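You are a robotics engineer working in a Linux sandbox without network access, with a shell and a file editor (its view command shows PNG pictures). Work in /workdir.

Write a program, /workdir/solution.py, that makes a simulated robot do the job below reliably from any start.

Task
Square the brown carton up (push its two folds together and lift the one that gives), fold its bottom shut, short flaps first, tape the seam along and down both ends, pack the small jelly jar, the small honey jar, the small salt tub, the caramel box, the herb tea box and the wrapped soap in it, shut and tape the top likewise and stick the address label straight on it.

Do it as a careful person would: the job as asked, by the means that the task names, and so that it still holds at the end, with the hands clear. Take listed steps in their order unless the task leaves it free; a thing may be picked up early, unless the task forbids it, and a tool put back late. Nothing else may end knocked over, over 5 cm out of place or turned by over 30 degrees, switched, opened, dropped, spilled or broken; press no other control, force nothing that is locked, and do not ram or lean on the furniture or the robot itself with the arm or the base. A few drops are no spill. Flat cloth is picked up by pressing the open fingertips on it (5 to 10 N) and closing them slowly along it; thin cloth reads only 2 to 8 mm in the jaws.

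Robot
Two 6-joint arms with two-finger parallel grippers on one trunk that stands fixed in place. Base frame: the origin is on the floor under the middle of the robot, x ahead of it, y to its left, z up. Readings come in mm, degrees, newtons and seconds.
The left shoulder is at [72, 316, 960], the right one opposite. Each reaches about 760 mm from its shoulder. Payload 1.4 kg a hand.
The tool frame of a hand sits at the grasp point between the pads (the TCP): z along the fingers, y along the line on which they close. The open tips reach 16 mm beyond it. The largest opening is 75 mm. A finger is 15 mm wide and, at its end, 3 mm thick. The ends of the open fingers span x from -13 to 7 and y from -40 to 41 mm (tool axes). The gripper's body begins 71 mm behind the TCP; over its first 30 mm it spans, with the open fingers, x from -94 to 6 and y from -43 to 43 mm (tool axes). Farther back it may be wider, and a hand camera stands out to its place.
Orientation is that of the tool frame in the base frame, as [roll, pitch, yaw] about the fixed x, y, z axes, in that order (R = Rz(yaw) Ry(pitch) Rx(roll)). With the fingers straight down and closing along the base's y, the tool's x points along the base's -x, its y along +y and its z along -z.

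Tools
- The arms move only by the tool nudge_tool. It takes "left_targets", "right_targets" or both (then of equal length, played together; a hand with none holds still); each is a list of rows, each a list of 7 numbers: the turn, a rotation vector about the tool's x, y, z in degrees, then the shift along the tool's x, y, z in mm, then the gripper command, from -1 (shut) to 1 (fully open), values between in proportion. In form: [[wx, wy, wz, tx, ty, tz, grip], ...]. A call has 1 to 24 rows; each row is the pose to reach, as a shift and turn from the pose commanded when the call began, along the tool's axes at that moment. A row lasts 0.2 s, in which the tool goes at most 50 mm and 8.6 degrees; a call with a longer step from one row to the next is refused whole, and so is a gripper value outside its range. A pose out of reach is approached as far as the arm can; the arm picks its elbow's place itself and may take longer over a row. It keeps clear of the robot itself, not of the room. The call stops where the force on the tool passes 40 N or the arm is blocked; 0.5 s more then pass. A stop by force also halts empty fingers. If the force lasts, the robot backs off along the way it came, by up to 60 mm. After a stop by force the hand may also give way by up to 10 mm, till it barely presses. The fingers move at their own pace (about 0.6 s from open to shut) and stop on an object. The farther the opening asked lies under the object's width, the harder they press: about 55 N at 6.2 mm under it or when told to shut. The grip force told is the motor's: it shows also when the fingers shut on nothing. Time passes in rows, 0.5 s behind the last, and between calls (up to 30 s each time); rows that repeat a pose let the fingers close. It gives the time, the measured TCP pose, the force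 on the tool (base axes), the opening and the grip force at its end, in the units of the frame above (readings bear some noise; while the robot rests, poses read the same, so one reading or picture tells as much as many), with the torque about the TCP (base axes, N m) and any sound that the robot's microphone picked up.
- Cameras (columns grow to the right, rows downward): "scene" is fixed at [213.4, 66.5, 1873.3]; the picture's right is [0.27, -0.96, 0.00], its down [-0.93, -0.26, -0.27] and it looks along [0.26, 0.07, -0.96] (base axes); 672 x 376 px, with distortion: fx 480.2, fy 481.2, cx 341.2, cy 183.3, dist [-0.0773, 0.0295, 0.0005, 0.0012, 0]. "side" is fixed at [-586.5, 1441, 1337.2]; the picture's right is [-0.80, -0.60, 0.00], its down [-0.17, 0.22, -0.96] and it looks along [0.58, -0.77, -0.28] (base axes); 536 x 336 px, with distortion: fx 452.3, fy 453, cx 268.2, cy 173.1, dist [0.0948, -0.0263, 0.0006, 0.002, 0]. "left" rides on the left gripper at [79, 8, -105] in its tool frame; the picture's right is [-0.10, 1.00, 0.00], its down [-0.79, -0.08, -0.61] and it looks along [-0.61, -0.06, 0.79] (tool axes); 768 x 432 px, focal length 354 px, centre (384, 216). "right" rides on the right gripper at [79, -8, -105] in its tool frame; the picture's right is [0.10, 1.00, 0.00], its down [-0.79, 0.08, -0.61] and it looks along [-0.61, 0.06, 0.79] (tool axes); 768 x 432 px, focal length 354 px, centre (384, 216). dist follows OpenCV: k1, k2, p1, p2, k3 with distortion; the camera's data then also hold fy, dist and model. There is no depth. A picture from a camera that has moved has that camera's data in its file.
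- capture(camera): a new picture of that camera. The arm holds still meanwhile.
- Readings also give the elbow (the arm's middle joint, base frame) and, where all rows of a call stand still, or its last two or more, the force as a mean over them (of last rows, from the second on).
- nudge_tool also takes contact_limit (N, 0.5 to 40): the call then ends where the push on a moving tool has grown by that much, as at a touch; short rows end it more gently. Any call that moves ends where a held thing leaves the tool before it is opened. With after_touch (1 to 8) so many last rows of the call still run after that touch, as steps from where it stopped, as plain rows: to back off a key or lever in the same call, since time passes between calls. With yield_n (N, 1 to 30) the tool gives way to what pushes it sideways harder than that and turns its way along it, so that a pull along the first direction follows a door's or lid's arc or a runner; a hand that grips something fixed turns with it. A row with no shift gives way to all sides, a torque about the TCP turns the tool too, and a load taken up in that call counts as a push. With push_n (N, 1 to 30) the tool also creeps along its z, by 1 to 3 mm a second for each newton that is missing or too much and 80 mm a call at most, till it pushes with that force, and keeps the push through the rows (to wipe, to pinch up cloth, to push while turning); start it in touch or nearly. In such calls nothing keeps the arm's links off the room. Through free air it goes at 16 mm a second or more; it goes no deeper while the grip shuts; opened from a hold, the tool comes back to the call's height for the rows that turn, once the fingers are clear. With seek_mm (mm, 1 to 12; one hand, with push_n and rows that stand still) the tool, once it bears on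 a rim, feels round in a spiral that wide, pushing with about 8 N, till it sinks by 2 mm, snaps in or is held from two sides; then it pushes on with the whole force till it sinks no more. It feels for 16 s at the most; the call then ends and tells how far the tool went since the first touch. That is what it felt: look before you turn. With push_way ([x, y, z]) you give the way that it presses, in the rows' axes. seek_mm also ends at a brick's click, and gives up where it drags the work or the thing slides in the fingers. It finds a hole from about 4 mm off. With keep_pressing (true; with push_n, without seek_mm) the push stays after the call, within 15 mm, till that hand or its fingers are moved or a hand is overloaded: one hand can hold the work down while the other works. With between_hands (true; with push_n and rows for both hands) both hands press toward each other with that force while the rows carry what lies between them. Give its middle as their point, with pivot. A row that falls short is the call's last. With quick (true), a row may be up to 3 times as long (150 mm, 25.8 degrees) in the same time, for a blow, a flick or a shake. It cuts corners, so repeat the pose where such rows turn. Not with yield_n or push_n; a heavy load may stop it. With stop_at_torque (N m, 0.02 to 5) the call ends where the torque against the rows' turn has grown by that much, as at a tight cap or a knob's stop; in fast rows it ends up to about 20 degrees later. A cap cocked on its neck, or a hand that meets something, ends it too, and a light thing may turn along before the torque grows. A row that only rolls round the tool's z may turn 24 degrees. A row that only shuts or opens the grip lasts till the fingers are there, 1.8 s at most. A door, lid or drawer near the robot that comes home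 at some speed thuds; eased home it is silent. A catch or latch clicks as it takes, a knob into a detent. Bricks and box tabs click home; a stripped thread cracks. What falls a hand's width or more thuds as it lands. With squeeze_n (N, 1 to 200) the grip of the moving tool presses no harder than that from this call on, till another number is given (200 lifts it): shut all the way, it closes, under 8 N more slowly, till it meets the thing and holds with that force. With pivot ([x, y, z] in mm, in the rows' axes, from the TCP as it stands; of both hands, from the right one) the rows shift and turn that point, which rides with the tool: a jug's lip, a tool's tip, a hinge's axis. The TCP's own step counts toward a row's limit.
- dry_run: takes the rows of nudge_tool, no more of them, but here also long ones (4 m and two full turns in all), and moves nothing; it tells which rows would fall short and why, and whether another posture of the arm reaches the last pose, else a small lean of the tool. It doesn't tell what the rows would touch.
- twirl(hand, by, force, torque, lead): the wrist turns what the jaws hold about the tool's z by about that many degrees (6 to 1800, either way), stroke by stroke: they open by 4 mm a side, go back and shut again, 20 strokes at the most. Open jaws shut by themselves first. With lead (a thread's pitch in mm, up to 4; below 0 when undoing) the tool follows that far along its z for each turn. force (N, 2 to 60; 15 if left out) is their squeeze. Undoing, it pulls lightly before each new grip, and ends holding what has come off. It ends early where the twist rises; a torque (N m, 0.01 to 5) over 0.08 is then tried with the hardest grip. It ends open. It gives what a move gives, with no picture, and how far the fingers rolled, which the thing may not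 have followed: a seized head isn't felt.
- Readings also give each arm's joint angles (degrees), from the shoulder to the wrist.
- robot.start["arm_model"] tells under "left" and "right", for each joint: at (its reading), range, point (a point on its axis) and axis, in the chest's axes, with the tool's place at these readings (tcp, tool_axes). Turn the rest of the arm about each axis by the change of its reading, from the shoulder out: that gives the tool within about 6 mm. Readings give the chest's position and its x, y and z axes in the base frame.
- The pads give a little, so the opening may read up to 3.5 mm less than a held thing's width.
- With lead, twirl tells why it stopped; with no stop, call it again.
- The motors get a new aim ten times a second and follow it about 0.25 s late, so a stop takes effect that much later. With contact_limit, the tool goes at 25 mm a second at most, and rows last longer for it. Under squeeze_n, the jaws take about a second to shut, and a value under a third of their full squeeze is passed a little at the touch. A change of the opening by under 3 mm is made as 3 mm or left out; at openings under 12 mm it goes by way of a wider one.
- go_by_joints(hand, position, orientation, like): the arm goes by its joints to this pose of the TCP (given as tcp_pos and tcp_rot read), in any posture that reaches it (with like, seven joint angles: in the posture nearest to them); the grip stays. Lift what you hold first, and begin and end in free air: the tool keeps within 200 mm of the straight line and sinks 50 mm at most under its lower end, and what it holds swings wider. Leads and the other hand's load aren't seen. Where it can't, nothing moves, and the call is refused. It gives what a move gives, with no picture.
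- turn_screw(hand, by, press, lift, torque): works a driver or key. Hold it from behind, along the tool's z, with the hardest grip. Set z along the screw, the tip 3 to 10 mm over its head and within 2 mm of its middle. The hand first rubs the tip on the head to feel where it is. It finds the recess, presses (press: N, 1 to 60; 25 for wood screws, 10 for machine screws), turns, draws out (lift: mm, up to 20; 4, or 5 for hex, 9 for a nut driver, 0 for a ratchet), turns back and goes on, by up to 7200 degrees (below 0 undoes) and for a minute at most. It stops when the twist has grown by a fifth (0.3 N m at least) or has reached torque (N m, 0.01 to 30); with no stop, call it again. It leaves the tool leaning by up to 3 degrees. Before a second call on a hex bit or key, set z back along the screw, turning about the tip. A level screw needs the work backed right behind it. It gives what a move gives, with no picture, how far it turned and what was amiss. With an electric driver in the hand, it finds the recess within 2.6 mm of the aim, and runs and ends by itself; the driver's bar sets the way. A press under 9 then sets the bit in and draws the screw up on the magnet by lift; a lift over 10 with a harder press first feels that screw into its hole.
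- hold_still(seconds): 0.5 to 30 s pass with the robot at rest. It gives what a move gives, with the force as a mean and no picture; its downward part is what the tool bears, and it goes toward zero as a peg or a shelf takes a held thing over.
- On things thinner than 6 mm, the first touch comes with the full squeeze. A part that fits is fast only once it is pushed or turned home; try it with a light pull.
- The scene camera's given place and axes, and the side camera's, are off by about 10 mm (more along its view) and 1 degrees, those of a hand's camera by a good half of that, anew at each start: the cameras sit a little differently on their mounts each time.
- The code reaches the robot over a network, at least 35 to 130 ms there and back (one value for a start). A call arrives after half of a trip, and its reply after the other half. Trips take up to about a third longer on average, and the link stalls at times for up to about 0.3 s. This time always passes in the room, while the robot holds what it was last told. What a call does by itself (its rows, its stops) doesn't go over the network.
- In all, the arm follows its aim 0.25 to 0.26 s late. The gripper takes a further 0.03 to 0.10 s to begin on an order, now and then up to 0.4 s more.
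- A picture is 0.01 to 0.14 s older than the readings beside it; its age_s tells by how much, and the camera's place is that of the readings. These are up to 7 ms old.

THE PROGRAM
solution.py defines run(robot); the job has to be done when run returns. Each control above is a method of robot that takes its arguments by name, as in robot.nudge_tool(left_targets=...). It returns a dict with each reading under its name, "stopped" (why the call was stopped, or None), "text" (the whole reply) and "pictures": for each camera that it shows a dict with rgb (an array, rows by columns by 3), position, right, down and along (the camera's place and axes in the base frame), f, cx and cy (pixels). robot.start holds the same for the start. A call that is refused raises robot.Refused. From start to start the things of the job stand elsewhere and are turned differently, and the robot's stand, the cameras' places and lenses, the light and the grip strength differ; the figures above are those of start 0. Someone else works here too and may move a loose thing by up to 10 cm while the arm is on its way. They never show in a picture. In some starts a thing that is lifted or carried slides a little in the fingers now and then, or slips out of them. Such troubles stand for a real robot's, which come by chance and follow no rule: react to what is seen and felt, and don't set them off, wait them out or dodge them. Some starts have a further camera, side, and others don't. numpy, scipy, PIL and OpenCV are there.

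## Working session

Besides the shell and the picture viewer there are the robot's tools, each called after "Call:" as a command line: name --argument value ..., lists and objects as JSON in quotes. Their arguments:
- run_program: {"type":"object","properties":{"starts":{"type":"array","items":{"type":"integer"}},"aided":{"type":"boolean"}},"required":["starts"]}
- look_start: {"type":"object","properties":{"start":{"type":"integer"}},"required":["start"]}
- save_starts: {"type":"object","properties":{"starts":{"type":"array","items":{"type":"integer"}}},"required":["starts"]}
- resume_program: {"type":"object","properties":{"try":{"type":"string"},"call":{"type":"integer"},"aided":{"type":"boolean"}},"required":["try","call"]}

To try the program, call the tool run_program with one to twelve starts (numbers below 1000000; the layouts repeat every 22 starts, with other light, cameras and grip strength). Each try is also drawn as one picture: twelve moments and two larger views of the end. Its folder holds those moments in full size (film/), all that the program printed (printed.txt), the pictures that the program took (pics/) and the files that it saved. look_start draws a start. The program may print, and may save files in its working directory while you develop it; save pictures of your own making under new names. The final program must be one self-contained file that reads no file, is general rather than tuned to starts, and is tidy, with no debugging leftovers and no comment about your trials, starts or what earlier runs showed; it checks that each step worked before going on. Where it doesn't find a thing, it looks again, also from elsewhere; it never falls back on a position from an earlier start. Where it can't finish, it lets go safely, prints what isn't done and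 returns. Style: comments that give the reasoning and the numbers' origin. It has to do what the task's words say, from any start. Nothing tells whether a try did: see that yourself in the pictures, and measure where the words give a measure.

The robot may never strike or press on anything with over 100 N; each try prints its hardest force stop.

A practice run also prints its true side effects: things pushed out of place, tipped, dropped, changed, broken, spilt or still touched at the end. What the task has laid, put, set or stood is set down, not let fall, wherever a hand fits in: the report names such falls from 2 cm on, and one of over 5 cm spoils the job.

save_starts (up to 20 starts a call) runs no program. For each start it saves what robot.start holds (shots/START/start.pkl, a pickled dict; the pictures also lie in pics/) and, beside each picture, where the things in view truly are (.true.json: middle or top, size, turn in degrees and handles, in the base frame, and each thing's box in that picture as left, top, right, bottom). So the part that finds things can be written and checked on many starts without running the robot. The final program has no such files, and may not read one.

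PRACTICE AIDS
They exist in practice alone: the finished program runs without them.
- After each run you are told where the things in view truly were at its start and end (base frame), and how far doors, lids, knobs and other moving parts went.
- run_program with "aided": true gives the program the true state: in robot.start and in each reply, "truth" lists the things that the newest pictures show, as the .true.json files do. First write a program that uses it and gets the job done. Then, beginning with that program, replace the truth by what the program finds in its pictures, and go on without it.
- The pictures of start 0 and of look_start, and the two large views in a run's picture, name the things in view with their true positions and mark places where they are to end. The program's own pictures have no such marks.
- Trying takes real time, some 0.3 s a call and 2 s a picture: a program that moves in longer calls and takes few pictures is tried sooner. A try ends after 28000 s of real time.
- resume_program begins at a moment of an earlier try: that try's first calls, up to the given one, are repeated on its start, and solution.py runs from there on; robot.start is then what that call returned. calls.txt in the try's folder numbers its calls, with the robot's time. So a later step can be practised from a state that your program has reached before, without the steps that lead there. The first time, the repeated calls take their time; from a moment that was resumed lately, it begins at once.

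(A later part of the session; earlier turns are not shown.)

View /workdir/v/tapes_131_0.png

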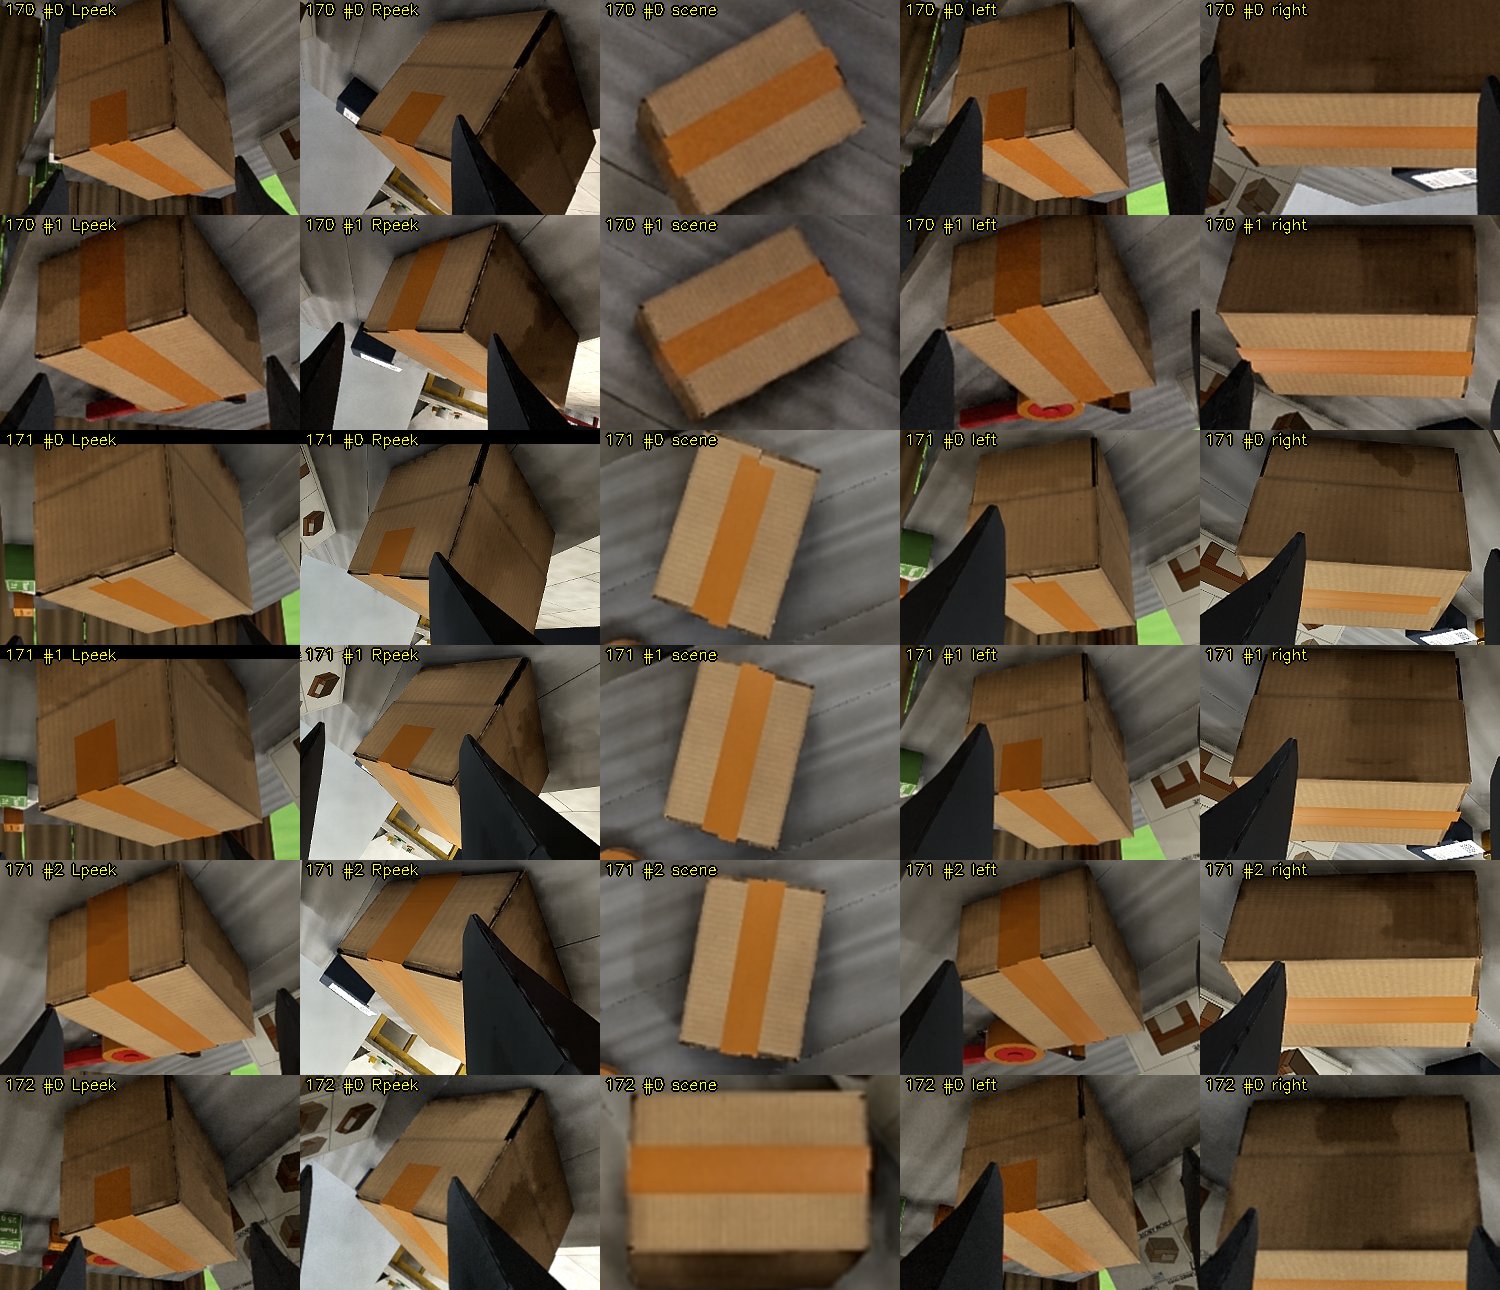

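```bash
cd /workdir; cat dev/tapes.py; ls runs | tail -20; wc -l src/*.py
```

```text
"""tapes.py RUN: crops of the program's own pictures after each taping -> v/tapes_RUN_k.png"""
import re,glob,os,sys,json,cv2,numpy as np
sys.path.insert(0,'/workdir'); from mont import mont
run=sys.argv[1]
def crop(f,size=(300,215)):
    im=cv2.imread(f); c=json.load(open(f[:-3]+'json'))
    b,g,r=[im[...,i].astype(float) for i in range(3)]
    m=((r-b)/(r+g+b+30)>0.16)&(r>60)&(g>0.45*r)&(g<0.9*r)
    A=np.c_[c['right'],c['down'],c['along']]; P=np.array([[x,y,z] for x in(380,620) for y in(-220,90) for z in(730,900)],float)
    Q=(P-c['position'])@A; ok=Q[:,2]>40; px=Q[ok,:2]/Q[ok,2:]*c['f']+[c['cx'],c['cy']]
    z=np.zeros(m.shape,np.uint8); cv2.fillConvexPoly(z,cv2.convexHull(np.clip(px,-5000,5000).astype(np.int32)),1)
    m=cv2.morphologyEx((m&(z>0)).astype(np.uint8),cv2.MORPH_OPEN,np.ones((7,7)))
    n,l,st,_=cv2.connectedComponentsWithStats(cv2.dilate(m,np.ones((5,5))))
    if n<2: return cv2.resize(im,size)
    x,y,w,h,_=st[1+st[1:,4].argmax()]; s=max(w/size[0],h/size[1])*1.15; cx,cy=x+w/2,y+h/2
    return cv2.warpAffine(im,np.array([[1/s,0,size[0]/2-cx/s],[0,1/s,size[1]/2-cy/s]]),size,flags=cv2.INTER_CUBIC)
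rows=[]
for d in sorted(glob.glob(f'/workdir/runs/{run}_start*')):
    ps={int(os.path.basename(f).split('_')[0]):f for f in glob.glob(d+'/pics/*.png')}
    cam=lambda n: ps[n].split('_')[-1][0] if n in ps else '-'
    seq=''.join(cam(n) for n in range(max(ps)+1))
    hits=[m for m in re.finditer(r'-(l)-{1,3}(r)-{1,4}slr(slr)',seq) if m.start()>250]
    print(d,[m.start() for m in hits])
    for k,m in enumerate(hits):
        ns=[m.start(1),m.start(2),m.start(3),m.start(3)+1,m.start(3)+2]
        rows.append(([crop(ps[n]) for n in ns],[f'{d[-3:]} #{k} {t}' for t in('Lpeek','Rpeek','scene','left','right')]))
per=6
for k in range(0,len(rows),per):
    mont([i for r in rows[k:k+per] for i in r[0]],f'/workdir/v/tapes_{run}_{k//per}.png',5,1,[i for r in rows[k:k+per] for i in r[1]])
127_start160
127_start167
127_start168
127_start169
127_start6
128_start160
129_start168
130_start168
131_start170
131_start171
131_start172
131_start173
131_start174
131_start175
131_start176
131_start177
131_start178
131_start179
131_start180
131_start181
   221 src/a_geom.py
   349 src/b_arm.py
   302 src/c_see.py
   350 src/d_things.py
   183 src/e_survey.py
   149 src/f_carry.py
   340 src/g_open.py
   374 src/h_fold.py
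   377 src/i_tape.py
    71 src/j_turn.py
   137 src/k_pack.py
   103 src/l_label.py
    57 src/z_run.py
  3013 total
```

View /workdir/v/tapes_131_1.png

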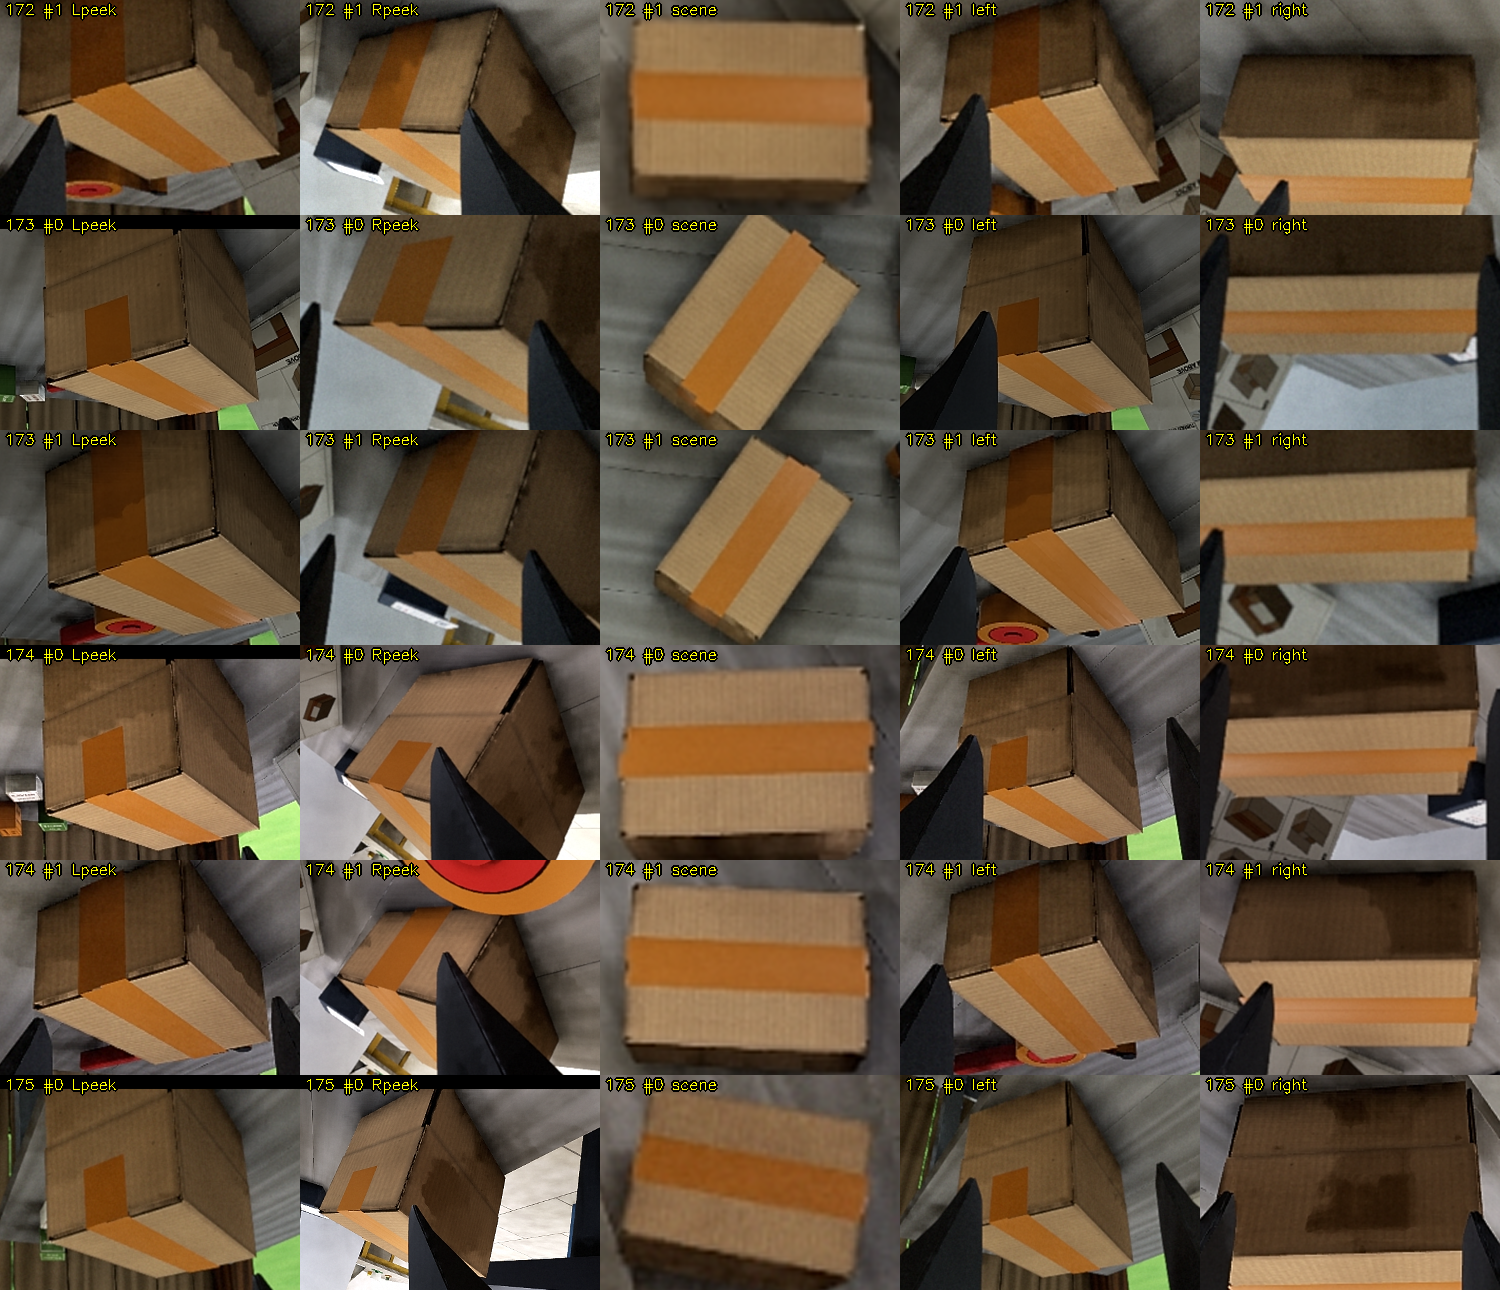

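View /workdir/v/tapes_131_2.png

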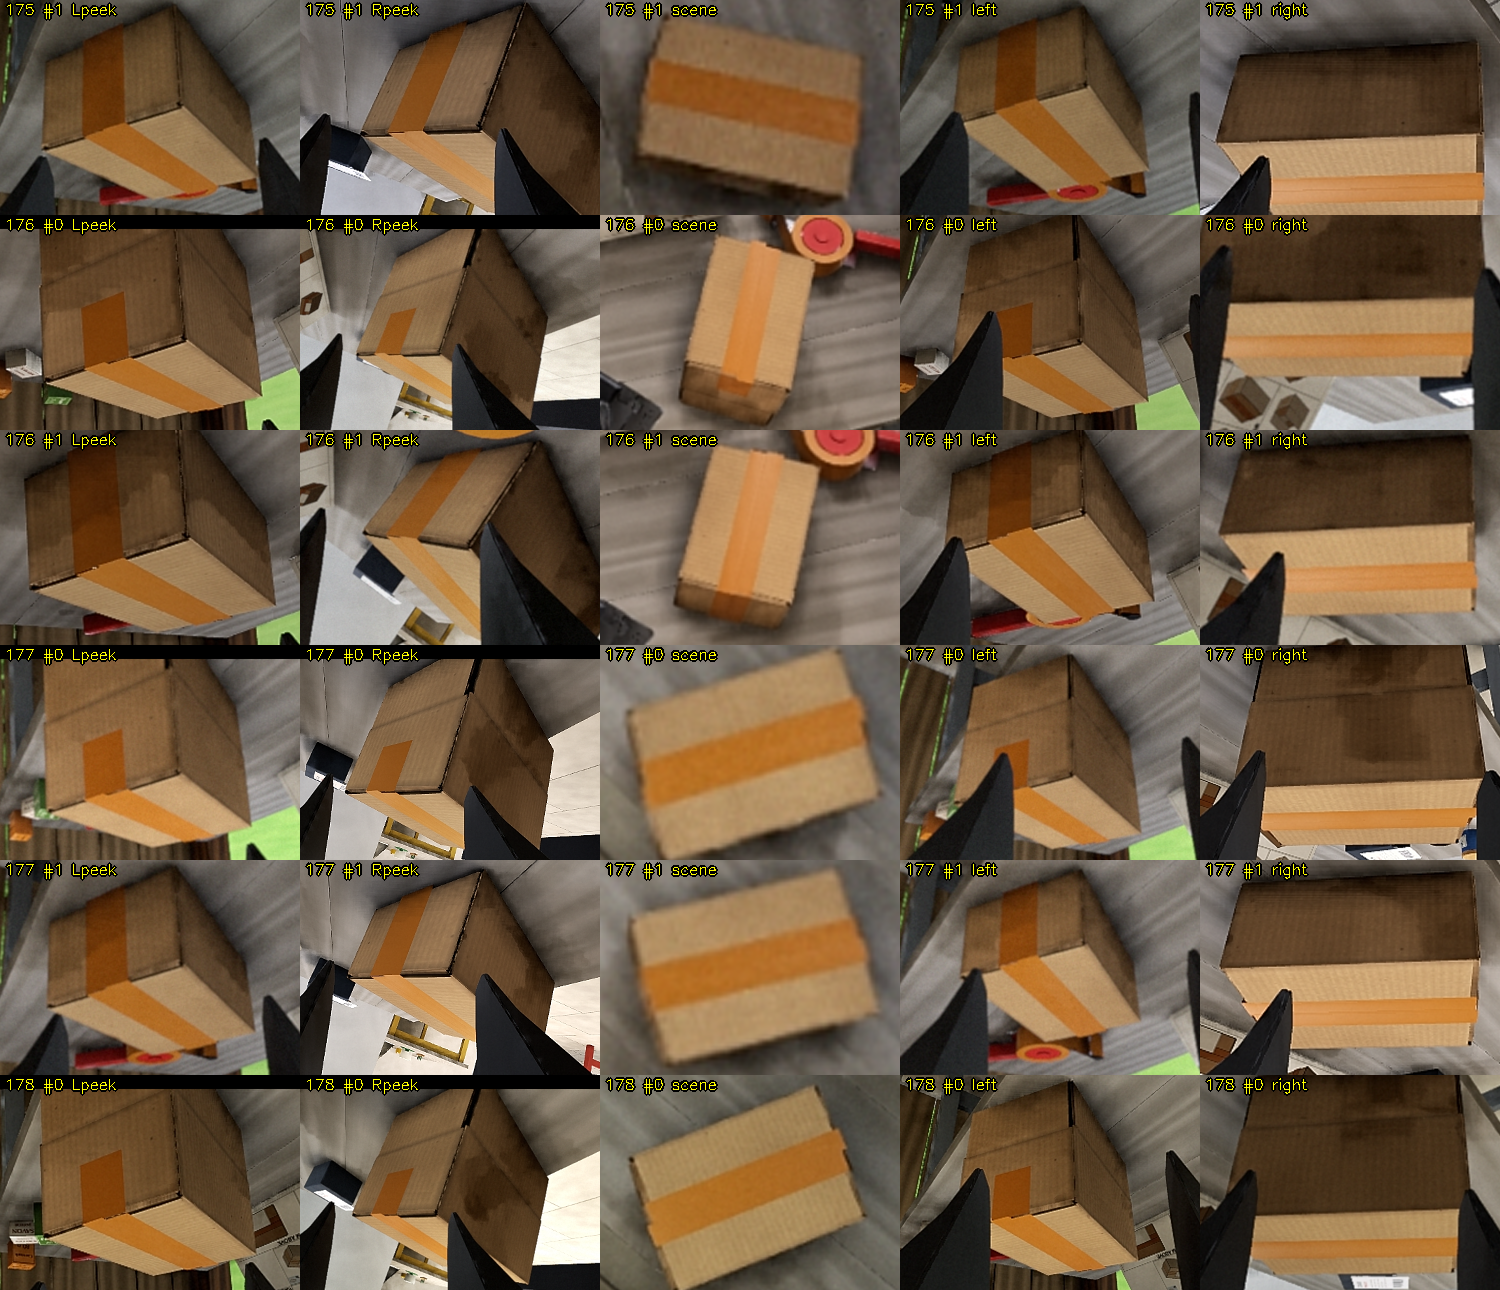

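View /workdir/v/tapes_131_3.png

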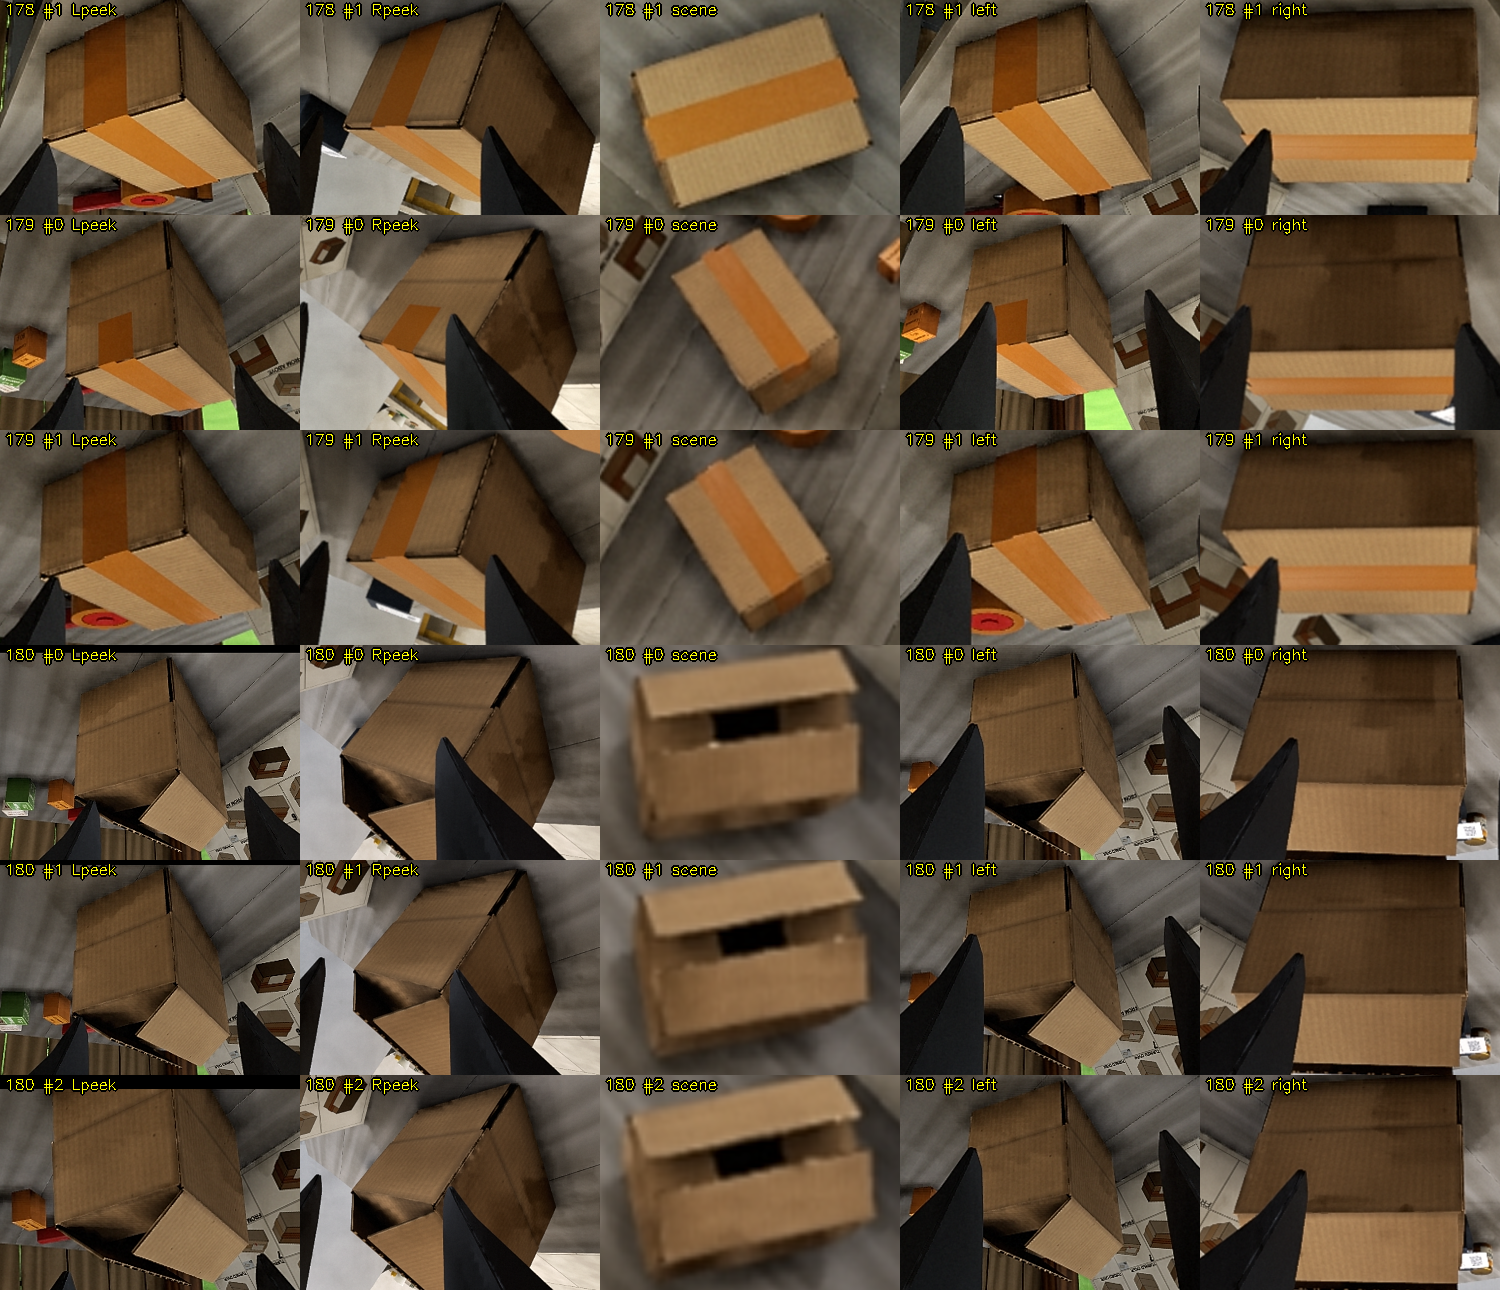

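View /workdir/v/tapes_131_4.png

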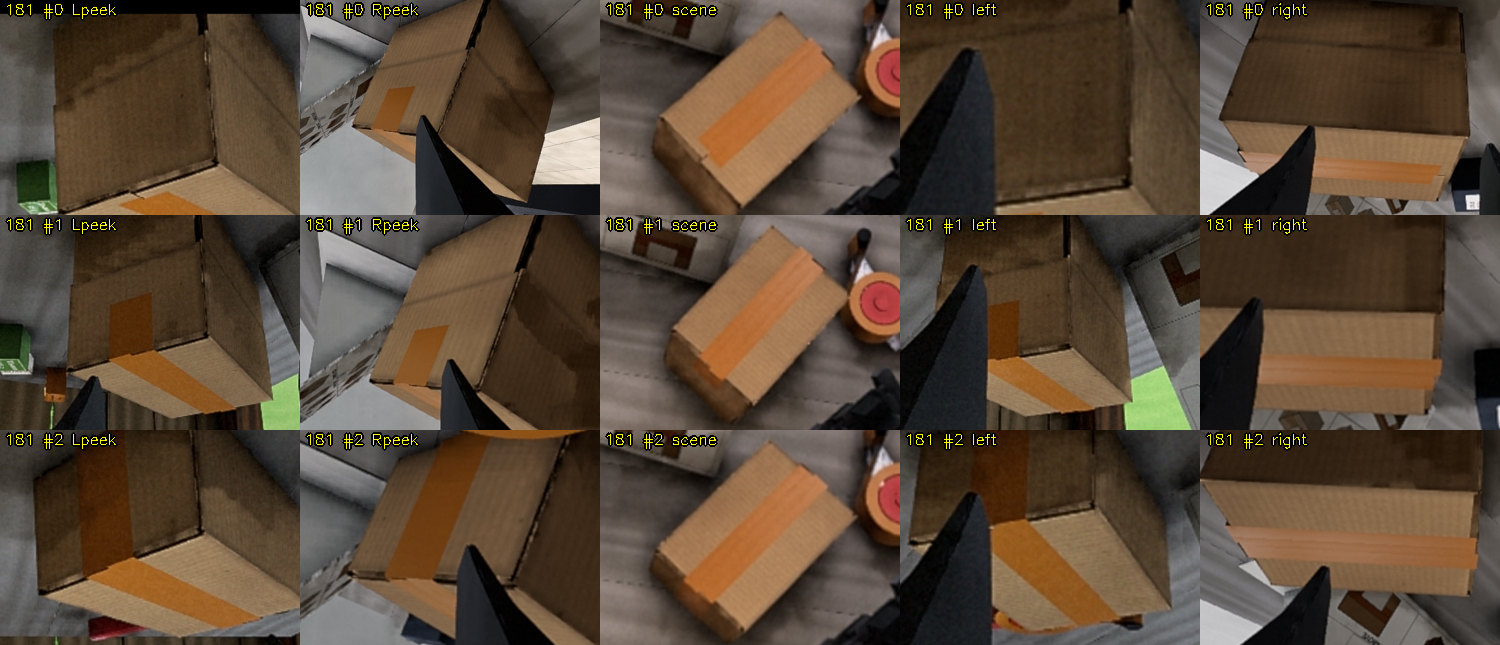

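```bash
cd /workdir; ls runs/131_start179 runs/131_start179/film; cat runs/131_start179/printed.txt; cat src/h_fold.py
```

```text
runs/131_start179:
calls.txt
film
film.png
pics
printed.txt
solution.py

runs/131_start179/film:
00_0s.png
01_112s.png
02_237s.png
03_359s.png
04_487s.png
05_616s.png
06_727s.png
07_793s.png
08_868s.png
09_961s.png
10_975s.png
11_1027s.png
# =====================================================================================
# Folding the four flaps that are on top. The empty carton slides at under 1 N, so one hand
# always takes up what the other pushes. Flaps spring back to about 0.6 of how far they went,
# which is why each is held until the next one lies over it.
# =====================================================================================
TORQUE = {'a': 0.27, 'n': 0.4}  # N m that bend a short and a long flap


def crease(carton, key):
    """The middle of a flap's crease, the way out of the carton there, and the way along the crease."""
    middle, half, axes = carton.panels(carton.x)[0][FLAPS.index(key)]
    run, up, out = axes.T
    return middle + up * half[1] - out * CARD / 2, out, run


def on_flap(carton, key, angle, radius, over=4, along=0):
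    hinge, out, run = crease(carton, key)
    return hinge + radius * (Z * cosd(angle) - out * sind(angle)) + over * (out * cosd(angle) + Z * sind(angle)) + along * run


def slope(out, R):
    """How far the hand's outline leans over a flap that it pushes inward, from the vertical."""
    roots = grid((-80, 2), (-26, 26), [-66]) @ R.T
    return np.degrees(np.arctan2(-roots @ out, roots[:, 2]).max())


def plough(carton, key, R, angle, along=0):
    """The fingertip's place and push with which the hand's outline holds a flap's edge at this angle."""
    out = crease(carton, key)[1]
    lean = max(slope(out, R), angle)
    radius = FLAP * cosd(lean - angle) if lean > angle else FLAP - 17
    return (on_flap(carton, key, angle, FLAP, along=along) - 17 * (Z * cosd(lean) - out * sind(lean)),
            -(out * cosd(lean) + Z * sind(lean)) * TORQUE[key[0]] * 1000 / radius)


def astride(carton, lean, twist=0):
    """Tool axes that close across the left long flap, which is bent in by `twist`, with the tips leant ahead."""
    _, out, run = crease(carton, 'n+')
    return frame((out * sind(twist) - Z * cosd(twist)) * cosd(lean) + run * sind(lean), out * cosd(twist) + Z * sind(twist))


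def inner_tip(gap):
    return TIP - Y * (max(gap, 4) / 2 + 1.5)


def lift(bot, *arms, height=90):
    plans = {}
    for arm in arms:
        p, R = arm.aim
        plans[arm] = arm.plan([(p + Z * height, arm.reaching(R, p + Z * height), None, 0 * X)], step=30)
    bot.play(plans)


def pusher(arm, carton, key, along, tilt, az, camera):
    """Tool axes, given against the seam's heading, for a push from over this flap's edge to where it lies flat."""
    return arm.reaching(leaning(tilt, carton.x[2] + az, carton.x[2] + camera), on_flap(carton, key, 0, 95, 22, along),
                        on_flap(carton, key, 90, 57, 0, along), point=TIP)


def press_down(bot, heights):
    """The hands bear on harder until their points, which are aimed lower, are down: {arm: (point, height)}.

    Tells whether they are, give or take the 7 mm by which an arm's place is in doubt, and have card under them.
    """
    for _ in range(4):
        if any(arm.at(point)[2] > height for arm, (point, height) in heights.items()):
            bot.play({arm: arm.steer((None,) * 4, point) for arm, (point, _) in heights.items()})
    return all(arm.at(point)[2] <= height + 7 and arm.felt(point)[2] < -least
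               for (arm, (point, height)), least in zip(heights.items(), (2, 0)))


def far_pusher(bot):
    return pusher(bot.right, bot.carton, 'a+', 0, 40, 55, -96)


def splay(bot, angle):
    """Both hands lean the long flaps out by this angle, of which a quarter stays. Their pushes cancel."""
    carton, keys = bot.carton, dict(zip(bot.arms, ('n+', 'n-')))
    hover(bot, carton, lambda: {arm: (on_flap(carton, key, 0, 110, -24), pusher(arm, carton, key, 0, 20, 55 * arm.side, 180), -1, TIP)
                                for arm, key in keys.items()})
    bot.move_both(*[(on_flap(carton, key, 0, 60, -24),) for key in keys.values()], point=TIP, step=20)
    for part, push in ((0, 1), (0.5, 3), (1, 4), (1, 4)):
        bot.play({arm: arm.steer((on_flap(carton, key, -angle * part, 60, -4), None, None, crease(carton, key)[1] * push), most=8)
                  for arm, key in keys.items()})
    st(bot)  #D
    bot.move_both(*[(on_flap(carton, key, 0, 60, -15), None, None, 0 * X) for key in keys.values()], point=TIP, rows=3)
    lift(bot, *bot.arms)
    st(bot)  #D


def fold_far(bot):
    """The right hand ploughs the far flap in while the left one holds the near flap.

    The flap's corner would jam on a long flap unless the walls are square, so the finger takes the far wall along
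    sideways till they are. In the empty carton the flap is overbent, so that it rests low enough to keep them so.
    It also jams on a long flap that leans in by 3 degrees, which the pictures don't show: then these are leant out.
    """
    L, R, carton = bot.left, bot.right, bot.carton
    deepest = 118 if carton.state == 'on flaps' else 104
    for lean in (0, 0, 16, 0, 24, 0):
        if lean:
            let_go(bot, L)
            splay(bot, lean)
            seize_flap(bot, L)
        hover(bot, carton, lambda: {R: (on_flap(carton, 'a+', 0, 120, 35), far_pusher(bot), -1, TIP)})
        A, (x, y, az, skew), ways = R.aim[1], carton.x[:4], []
        bot.move(R, plough(carton, 'a+', A, -12)[0] + Z * 3, A, point=TIP, step=25)
        for angle in np.linspace(0, deepest, 10):
            turn = (skew - 90) * min(1, angle / 50)  # of the long walls, about the near wall
            carton.x[:4] = *(V(x, y, 0) + (toward(az + turn) - toward(az)) * LONG / 2)[:2], az + turn, skew - turn
            place, push = plough(carton, 'a+', A, angle)
            ways.append((place, None, None, push * min(0.8, 0.3 + angle / 30)))
        down = bot.creep(R, ways, jam=28, answer=lambda push: L.plan([(None, None, None, -0.7 * push * LEVEL)], rows=1)) \
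            and press_down(bot, {R: (TIP, carton.top[2] - 6)})
        # Straight up first: a finger that has slipped over the flap's edge would hook it.
        bot.play({R: R.plan([(R.at(TIP) * LEVEL + Z * (carton.top[2] + height), None, None, 0 * X) for height in (30, 75)]
                            + [(hook(carton, A)[0] + Z * 60,)], TIP, rows=2), L: L.plan([(None, None, None, 0 * X)], rows=3)})
        if down:
            return carton.expect(far=0.6 * deepest - 8)
    raise Failed('the far flap did not fold')


def hook(carton, R):
    """The right fingertip's place and push as a backstop over the far crease."""
    hinge, out, _ = crease(carton, 'a+')
    lean = slope(out, R)
    return hinge + 3 * out + 2 * Z - 20 * (Z * cosd(lean) - out * sind(lean)), -3 * (out + Z * np.tan(np.radians(lean)))


def heel(gap):
    """The corner with which the left hand's inner finger, leaning, bears on the near flap."""
    return inner_tip(gap) + 7 * X


def sweep_end(carton):
    """The left hand's pose 15 mm beyond the farthest that it reaches in folding."""
    (hinge, out, run), R = crease(carton, 'a-'), astride(carton, 15)
    return hinge - out * 57 + run * 14 + Z * 46 - R @ inner_tip(75), R


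def bend_near(bot):
    """The left hand stands astride the left long flap and sweeps the near flap down with its inner finger.

    The hand is nearly upright, because one that leans into its push ducks and jams. The right hand is the backstop.
    """
    L, R, carton = bot.left, bot.right, bot.carton
    hinge, out, run = crease(carton, 'a-')
    hinge, tip, A = hinge + 14 * run, inner_tip(75), far_pusher(bot)
    stop, hold = hook(carton, A)
    bot.go(R, stop + Z * 45, A, -1, point=TIP)
    bot.go(L, hinge + out * 20 + Z * 100, astride(carton, 15), 1, point=tip)
    bot.play({L: L.plan([(hinge + out * 14 + Z * 56,)], tip, rows=3), R: R.plan([(stop, None, None, 0.2 * hold)], TIP, rows=3)})
    # Inward and up from the crease (mm), push inward and down (N):
    steps = ((0, 56, 2, 0), (14, 55, 3.3, 0), (30, 51, 3.5, .8), (42, 44, 3.3, 1.8), (50, 33, 3, 3), (55, 20, 2, 4),
             (57, 8, 1, 4.6), (57, 1, 0, 4.8))
    bot.creep(L, [(hinge - out * d + Z * h, None, None, -out * level - Z * down) for d, h, level, down in steps], tip,
              answer=lambda push: R.plan([(None, None, None, hold * np.clip(-push @ out / 3.3, 0.2, 1.5))], TIP, rows=1))
    press_down(bot, {L: (tip, hinge[2] + 7)})
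    st(bot)  #D
    bot.play({L: L.plan([(hinge - out * 52 + Z * 27, None, None, 0 * X), (hinge - out * 34 + Z * 52,)], tip, rows=2),
              R: R.plan([(stop + Z * 30, None, None, 0 * X), (on_flap(carton, 'a+', 40, 55, 6),)], TIP, rows=2)})
    carton.expect(near=50)


def on_near(carton, angle, across):
    """The heel's place on the near flap: so near the crease that the palm stays behind the end of the long flap."""
    return on_flap(carton, 'a-', angle, 31, along=across)


def press_short(bot):
    """Presses both bent short flaps flat, and tells whether they lie so. A fingertip doesn't slide on the card,
    it drags the carton along: hence each follows its flap's arc.
    """
    L, R, carton = bot.left, bot.right, bot.carton
    bot.move(L, on_near(carton, 10, 40) + Z * 10, astride(carton, 46), opening(60), point=heel(60))
    glance(bot, None, L, R)
    hinge, out, _ = crease(carton, 'a-')
    bot.play({L: L.plan([(on_near(carton, 35, 47), astride(carton, 46, 4), opening(52))], heel(52), rows=2),
              R: R.plan([(on_flap(carton, 'a+', 45, 54, 6),)], TIP, rows=2)})
    for angle in (57, 70, 81, 90, 97, 97):
        push = -(out * cosd(angle) + Z * sind(angle)) * min(7.5, (angle - 50) / 5.5)
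        bot.play({L: L.steer((on_near(carton, angle, 47), None, None, push), heel(52)),
                  R: R.steer((on_flap(carton, 'a+', angle, 54), None, None, -4.5 * Z * (angle > 70)))})
    down = press_down(bot, {L: (heel(52), hinge[2] + 4), R: (TIP, hinge[2] + 3)})
    st(bot)  #D
    return down


HELD = 48  # the left long flap's angle in the hand; from there on it keeps the short flaps under the right one


def twist_left(bot):
    """The left hand twists the left long flap in and shuts on it, so that it keeps the short ones down by itself.

    The heel stays well inside the near flap's edge, or it would wedge between that edge and the wall.
    It keeps pushing down, or the twist would tip the empty carton.
    """
    L, R, carton = bot.left, bot.right, bot.carton
    place = on_near(carton, 97, 53)
    bot.creep(L, [(place, astride(carton, 46, 8), opening(40), None)], heel(40), rows=2)
    push = Z * L.pushing[2]

    def twist(*steps):
        bot.play({L: [L.plan([(p, astride(carton, 46, angle), opening(gap), push)], heel(gap), rows=1)[0] for p, angle, gap in steps]})
        return L.behind < 25

    def shut_at(angle):
        return on_flap(carton, 'n+', angle, 15, -1.5, 31 - LONG / 2)

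    if not (twist(*[(place, angle, gap) for angle, gap in ((16, 35), (24, 31), (32, 28), (40, 26), (47, 26), (54, 26), (60, 26))])
            and twist(*[(place + (shut_at(60) - place) * t, 60, 26 * (1 - t)) for t in (0.3, 0.6, 1, 1)])):
        return False
    st(bot)  #D
    lift(bot, R)
    twist(*[(shut_at(angle), angle, 0) for angle in (54, HELD)])
    st(bot)  #D
    return 1 < L.gap < 12


def long_pusher(bot, arm):
    """This hand's long flap, where along it the hand pushes, and the tool axes that leave the other hand room."""
    key, along, *axes = ('n+', -52, 50, 8, -160) if arm is bot.left else ('n-', 40, 28, 70, -150)
    return key, along, pusher(arm, bot.carton, key, along, *axes)


def bend_long(bot, arm, start):
    """Ploughs this hand's long flap flat from the angle at which it stands, and keeps it pressed."""
    carton, (key, along, A) = bot.carton, long_pusher(bot, arm)
    bot.go(arm, plough(carton, key, A, start, along)[0] + Z * 35 + crease(carton, key)[1] * 8, A, -1, point=TIP)
    bot.creep(arm, [(p, None, None, f * np.clip((angle - start + 8) / 30, 0, 0.8)) for angle in np.linspace(start - 10, 92, 7)
                    for p, f in [plough(carton, key, A, angle, along)]])
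    bot.move(arm, force=-10 * Z, rows=2)
    st(bot)  #D


def sweep_right(bot):
    """Folds the right long flap against the left hand's hold on the other one. Tells whether it went down."""
    L, R, carton = bot.left, bot.right, bot.carton
    key, along, _ = long_pusher(bot, R)
    A = pusher(R, carton, key, along, 24, 13, -132)  # not leaning into the push
    bot.go(R, plough(carton, key, A, 0, along)[0] + Z * 35 + crease(carton, key)[1] * 15, A, -1, point=TIP)
    glance(bot, None, R)
    (hinge, out, run), placed = crease(carton, key), carton.x.copy()
    grip, axes, held, B = L.at(heel(0)), L.pose()[1], L.aim[0] + L.aim[1] @ heel(0), L.aim[1]
    bot.move(R, hinge + run * along + out * 21 + Z * 60, point=TIP, step=25)
    # Inward and up from the crease (mm), push inward and down (N), and the left flap's angle, which has to make way:
    for d, h, level, down, twist in ((-8, 60, 2, 1, HELD), (3, 59, 4.5, 2.5, HELD), (14, 57, 5.5, 3.5, 41), (28, 51, 6, 4, 33),
                                     (41, 42, 5.5, 5, 33), (50, 30, 4.5, 6.5, 33), (55, 17, 3, 7.5, 33), (57, 6, 1.5, 9, 33),
                                     (57, 2, 0, 12, 33)):
        turn = rotvec(L.pose()[1] @ axes.T)[2]  # the carton goes with the hand that holds it
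        carton.x[:3] = (L.at(heel(0)) + rot(Z, turn) @ (placed[:3] - grip)) * LEVEL + Z * (placed[2] + turn)
        hinge, out, run = crease(carton, key)
        rows = R.steer((hinge + run * along - out * d + Z * h, None, None, -out * level - Z * down), most=16)
        # The left hand answers as if it reached to where the push is: that takes up its torque too.
        C, reach, push = rot(toward(placed[2]), twist - HELD) @ B, R.at(TIP) - held, rows[-1][2][0] * LEVEL
        L.load = -max(2, 7 - down), heel(0)  # it also presses down, or the carton would tip
        bot.play({R: rows, L: L.plan([(held + reach, C, None, -push * min(0.85, 8 / (norm(push) + 1e-6)))],
                                     heel(0) + reach @ C, rows=1)})
        if R.behind > 36:
            break
    L.load = None
    st(bot)  #D
    if R.at(TIP)[2] < carton.top[2] + 16:
        return True
    bot.move_both((held, rot(toward(placed[2]), 9) @ B, None, -4 * Z), (R.at(heel(0)) + out * 30 + Z * 30, None, None, 0 * X),
                  point=heel(0), rows=5)
    bot.move(L, held, B, point=heel(0))
    return False


def draw_off(bot, gap):
    """Opens the left hand on its long flap and draws it off bit by bit, wider where a fingertip is caught."""
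    L = bot.left
    place, A = L.pose()
    bot.move(L, place + Z * 4, A, opening(gap), 0 * X, rows=3)
    for length in (10, 15, 20, 25):
        gap = min(75, gap + 20 * (L.behind > 8))
        bot.move(L, L.aim[0] - A[:, 2] * length, grip=opening(gap))


def fold_long(bot):
    L, R, carton = bot.left, bot.right, bot.carton
    if not any(sweep_right(bot) for _ in range(3)):
        raise Failed('the right long flap did not fold')
    carton.expect(right=92, left=24)
    bot.move(R, R.at(TIP), long_pusher(bot, R)[2], force=-10 * Z, point=TIP)
    bot.move(L, *L.pose(), force=0 * X, rows=3)
    draw_off(bot, 22)
    if not glance(bot, None, L):
        watch(bot, L)
        follow(bot, carton, None, L)
    bend_long(bot, L, 22)
    lift(bot, L, R)


def astray(carton, place):
    return norm((carton.x[:3] - place) * V(1, 1, 5))


def shove(bot, place, within=22):
    """Pushes the folded carton to its place with a fingertip, each time on the spot of wall that lies farthest out."""
    carton = bot.carton
    spots = V(*[(along, side * HALF, carton.placed(carton.x)[0][2] - TABLE - 12) for along in (-80, 80) for side in (-1, 1)])
    spots = np.r_[spots, spots[:2] * Z + V(-X, X) * (LONG / 2 + CARD)]

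    def best_push(p, inward, depth):
        Rs = V(*[leaning(tilt, heading(inward) + az, camera) for tilt in (-15, 5, 30, 45, 60) for az in range(-60, 61, 30)
                 for camera in range(0, 360, 30)])
        there = bot.obstacles(carton) + Carton(np.r_[carton.x[:2] + inward[:2] * depth, carton.x[2:]], carton.state).blocks()
        merits = V(*[np.minimum(bot.rate(arm, (p - inward * 20 - Rs @ TIP)[:, None], Rs[:, None], 0, bot.obstacles()),
                                bot.rate(arm, (p + inward * depth - Rs @ TIP)[:, None], Rs[:, None], 0, there, 10) + 10)
                     for arm in bot.arms])
        i, j = np.unravel_index(merits.argmax(), merits.shape)
        return depth + 5 * min(0, merits[i, j] - 22), bot.arms[i], Rs[j], p, inward, depth

    for _ in range(10):
        if astray(carton, place) < within:
            return
        ps, inwards = local(carton.x, spots), V(Y, -Y, Y, -Y, X, -X) @ rot(Z, carton.x[2]).T
        depths = ((local(place, spots) - ps) * inwards).sum(1)
        depths *= min(1, 50 / depths.max())
        merit, arm, R, p, inward, depth = max((best_push(*push) for push in zip(ps, inwards, depths) if push[2] > 0),
                                              key=lambda push: push[0])
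        if merit < -30:
            break
        bot.go(arm, p - inward * 20, R, -1, point=TIP)
        bot.creep(arm, [(p + inward * d, None, None, 0 * X) for d in (*np.arange(0, depth, 12), depth, depth)], most=7)
        bot.move(arm, p + inward * (depth - 20), force=0 * X, point=TIP, rows=3)
        carton.x[:2] += inward[:2] * depth / 2
        watch(bot, arm)
        follow(bot, carton, None, *bot.arms)
    if astray(carton, place) > within + 18:
        raise Failed('the carton could not be pushed into place')


def fold_short(bot):
    """Begins with the near flap in the left hand, and ends with the left long flap there."""
    L, R, carton = bot.left, bot.right, bot.carton
    fold_far(bot)
    bot.move(L, grip=0)
    lift(bot, L, height=50)
    if not glance(bot, None, L, R):
        follow(bot, carton, None, L, R)
    for _ in range(3):
        bend_near(bot)
        if press_short(bot) and twist_left(bot):
            return carton.expect(left=HELD, far=86, near=90)
        bot.move(L, L.at(0 * X), astride(carton, 46), opening(50), 0 * X)
        draw_off(bot, 50)
        lift(bot, L, R, height=70)
        follow(bot, carton, None, L, R)
    raise Failed('the short flaps did not fold')


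def check_fold(bot):
    """Let go, folded long flaps rest at 50 degrees or more. One that stands higher shows in the outline, and is bent again."""
    carton = bot.carton
    for _ in range(3):
        carton.expect(far=88, near=88, left=50, right=55)
        views = recognise(bot, carton)
        angles = {arm: 0 if carton.cover(views, key, 8) > carton.cover(views, key, 52) + 7 else carton.x[4 + FLAPS.index(key)]
                  for arm, key in zip(bot.arms, ('n+', 'n-'))}
        LOG('   standing', np.round(list(angles.values())))  #D
        if min(angles.values()) > 42:
            return
        for arm in sorted(angles, key=angles.get, reverse=True):  # the hand on the folded flap holds the carton
            bend_long(bot, arm, angles[arm] if angles[arm] > 42 else max(0, angles[arm] - 12))
        lift(bot, *bot.arms)
    raise Failed('the long flaps did not fold')


def fold(bot):
    fold_short(bot)
    fold_long(bot)
```

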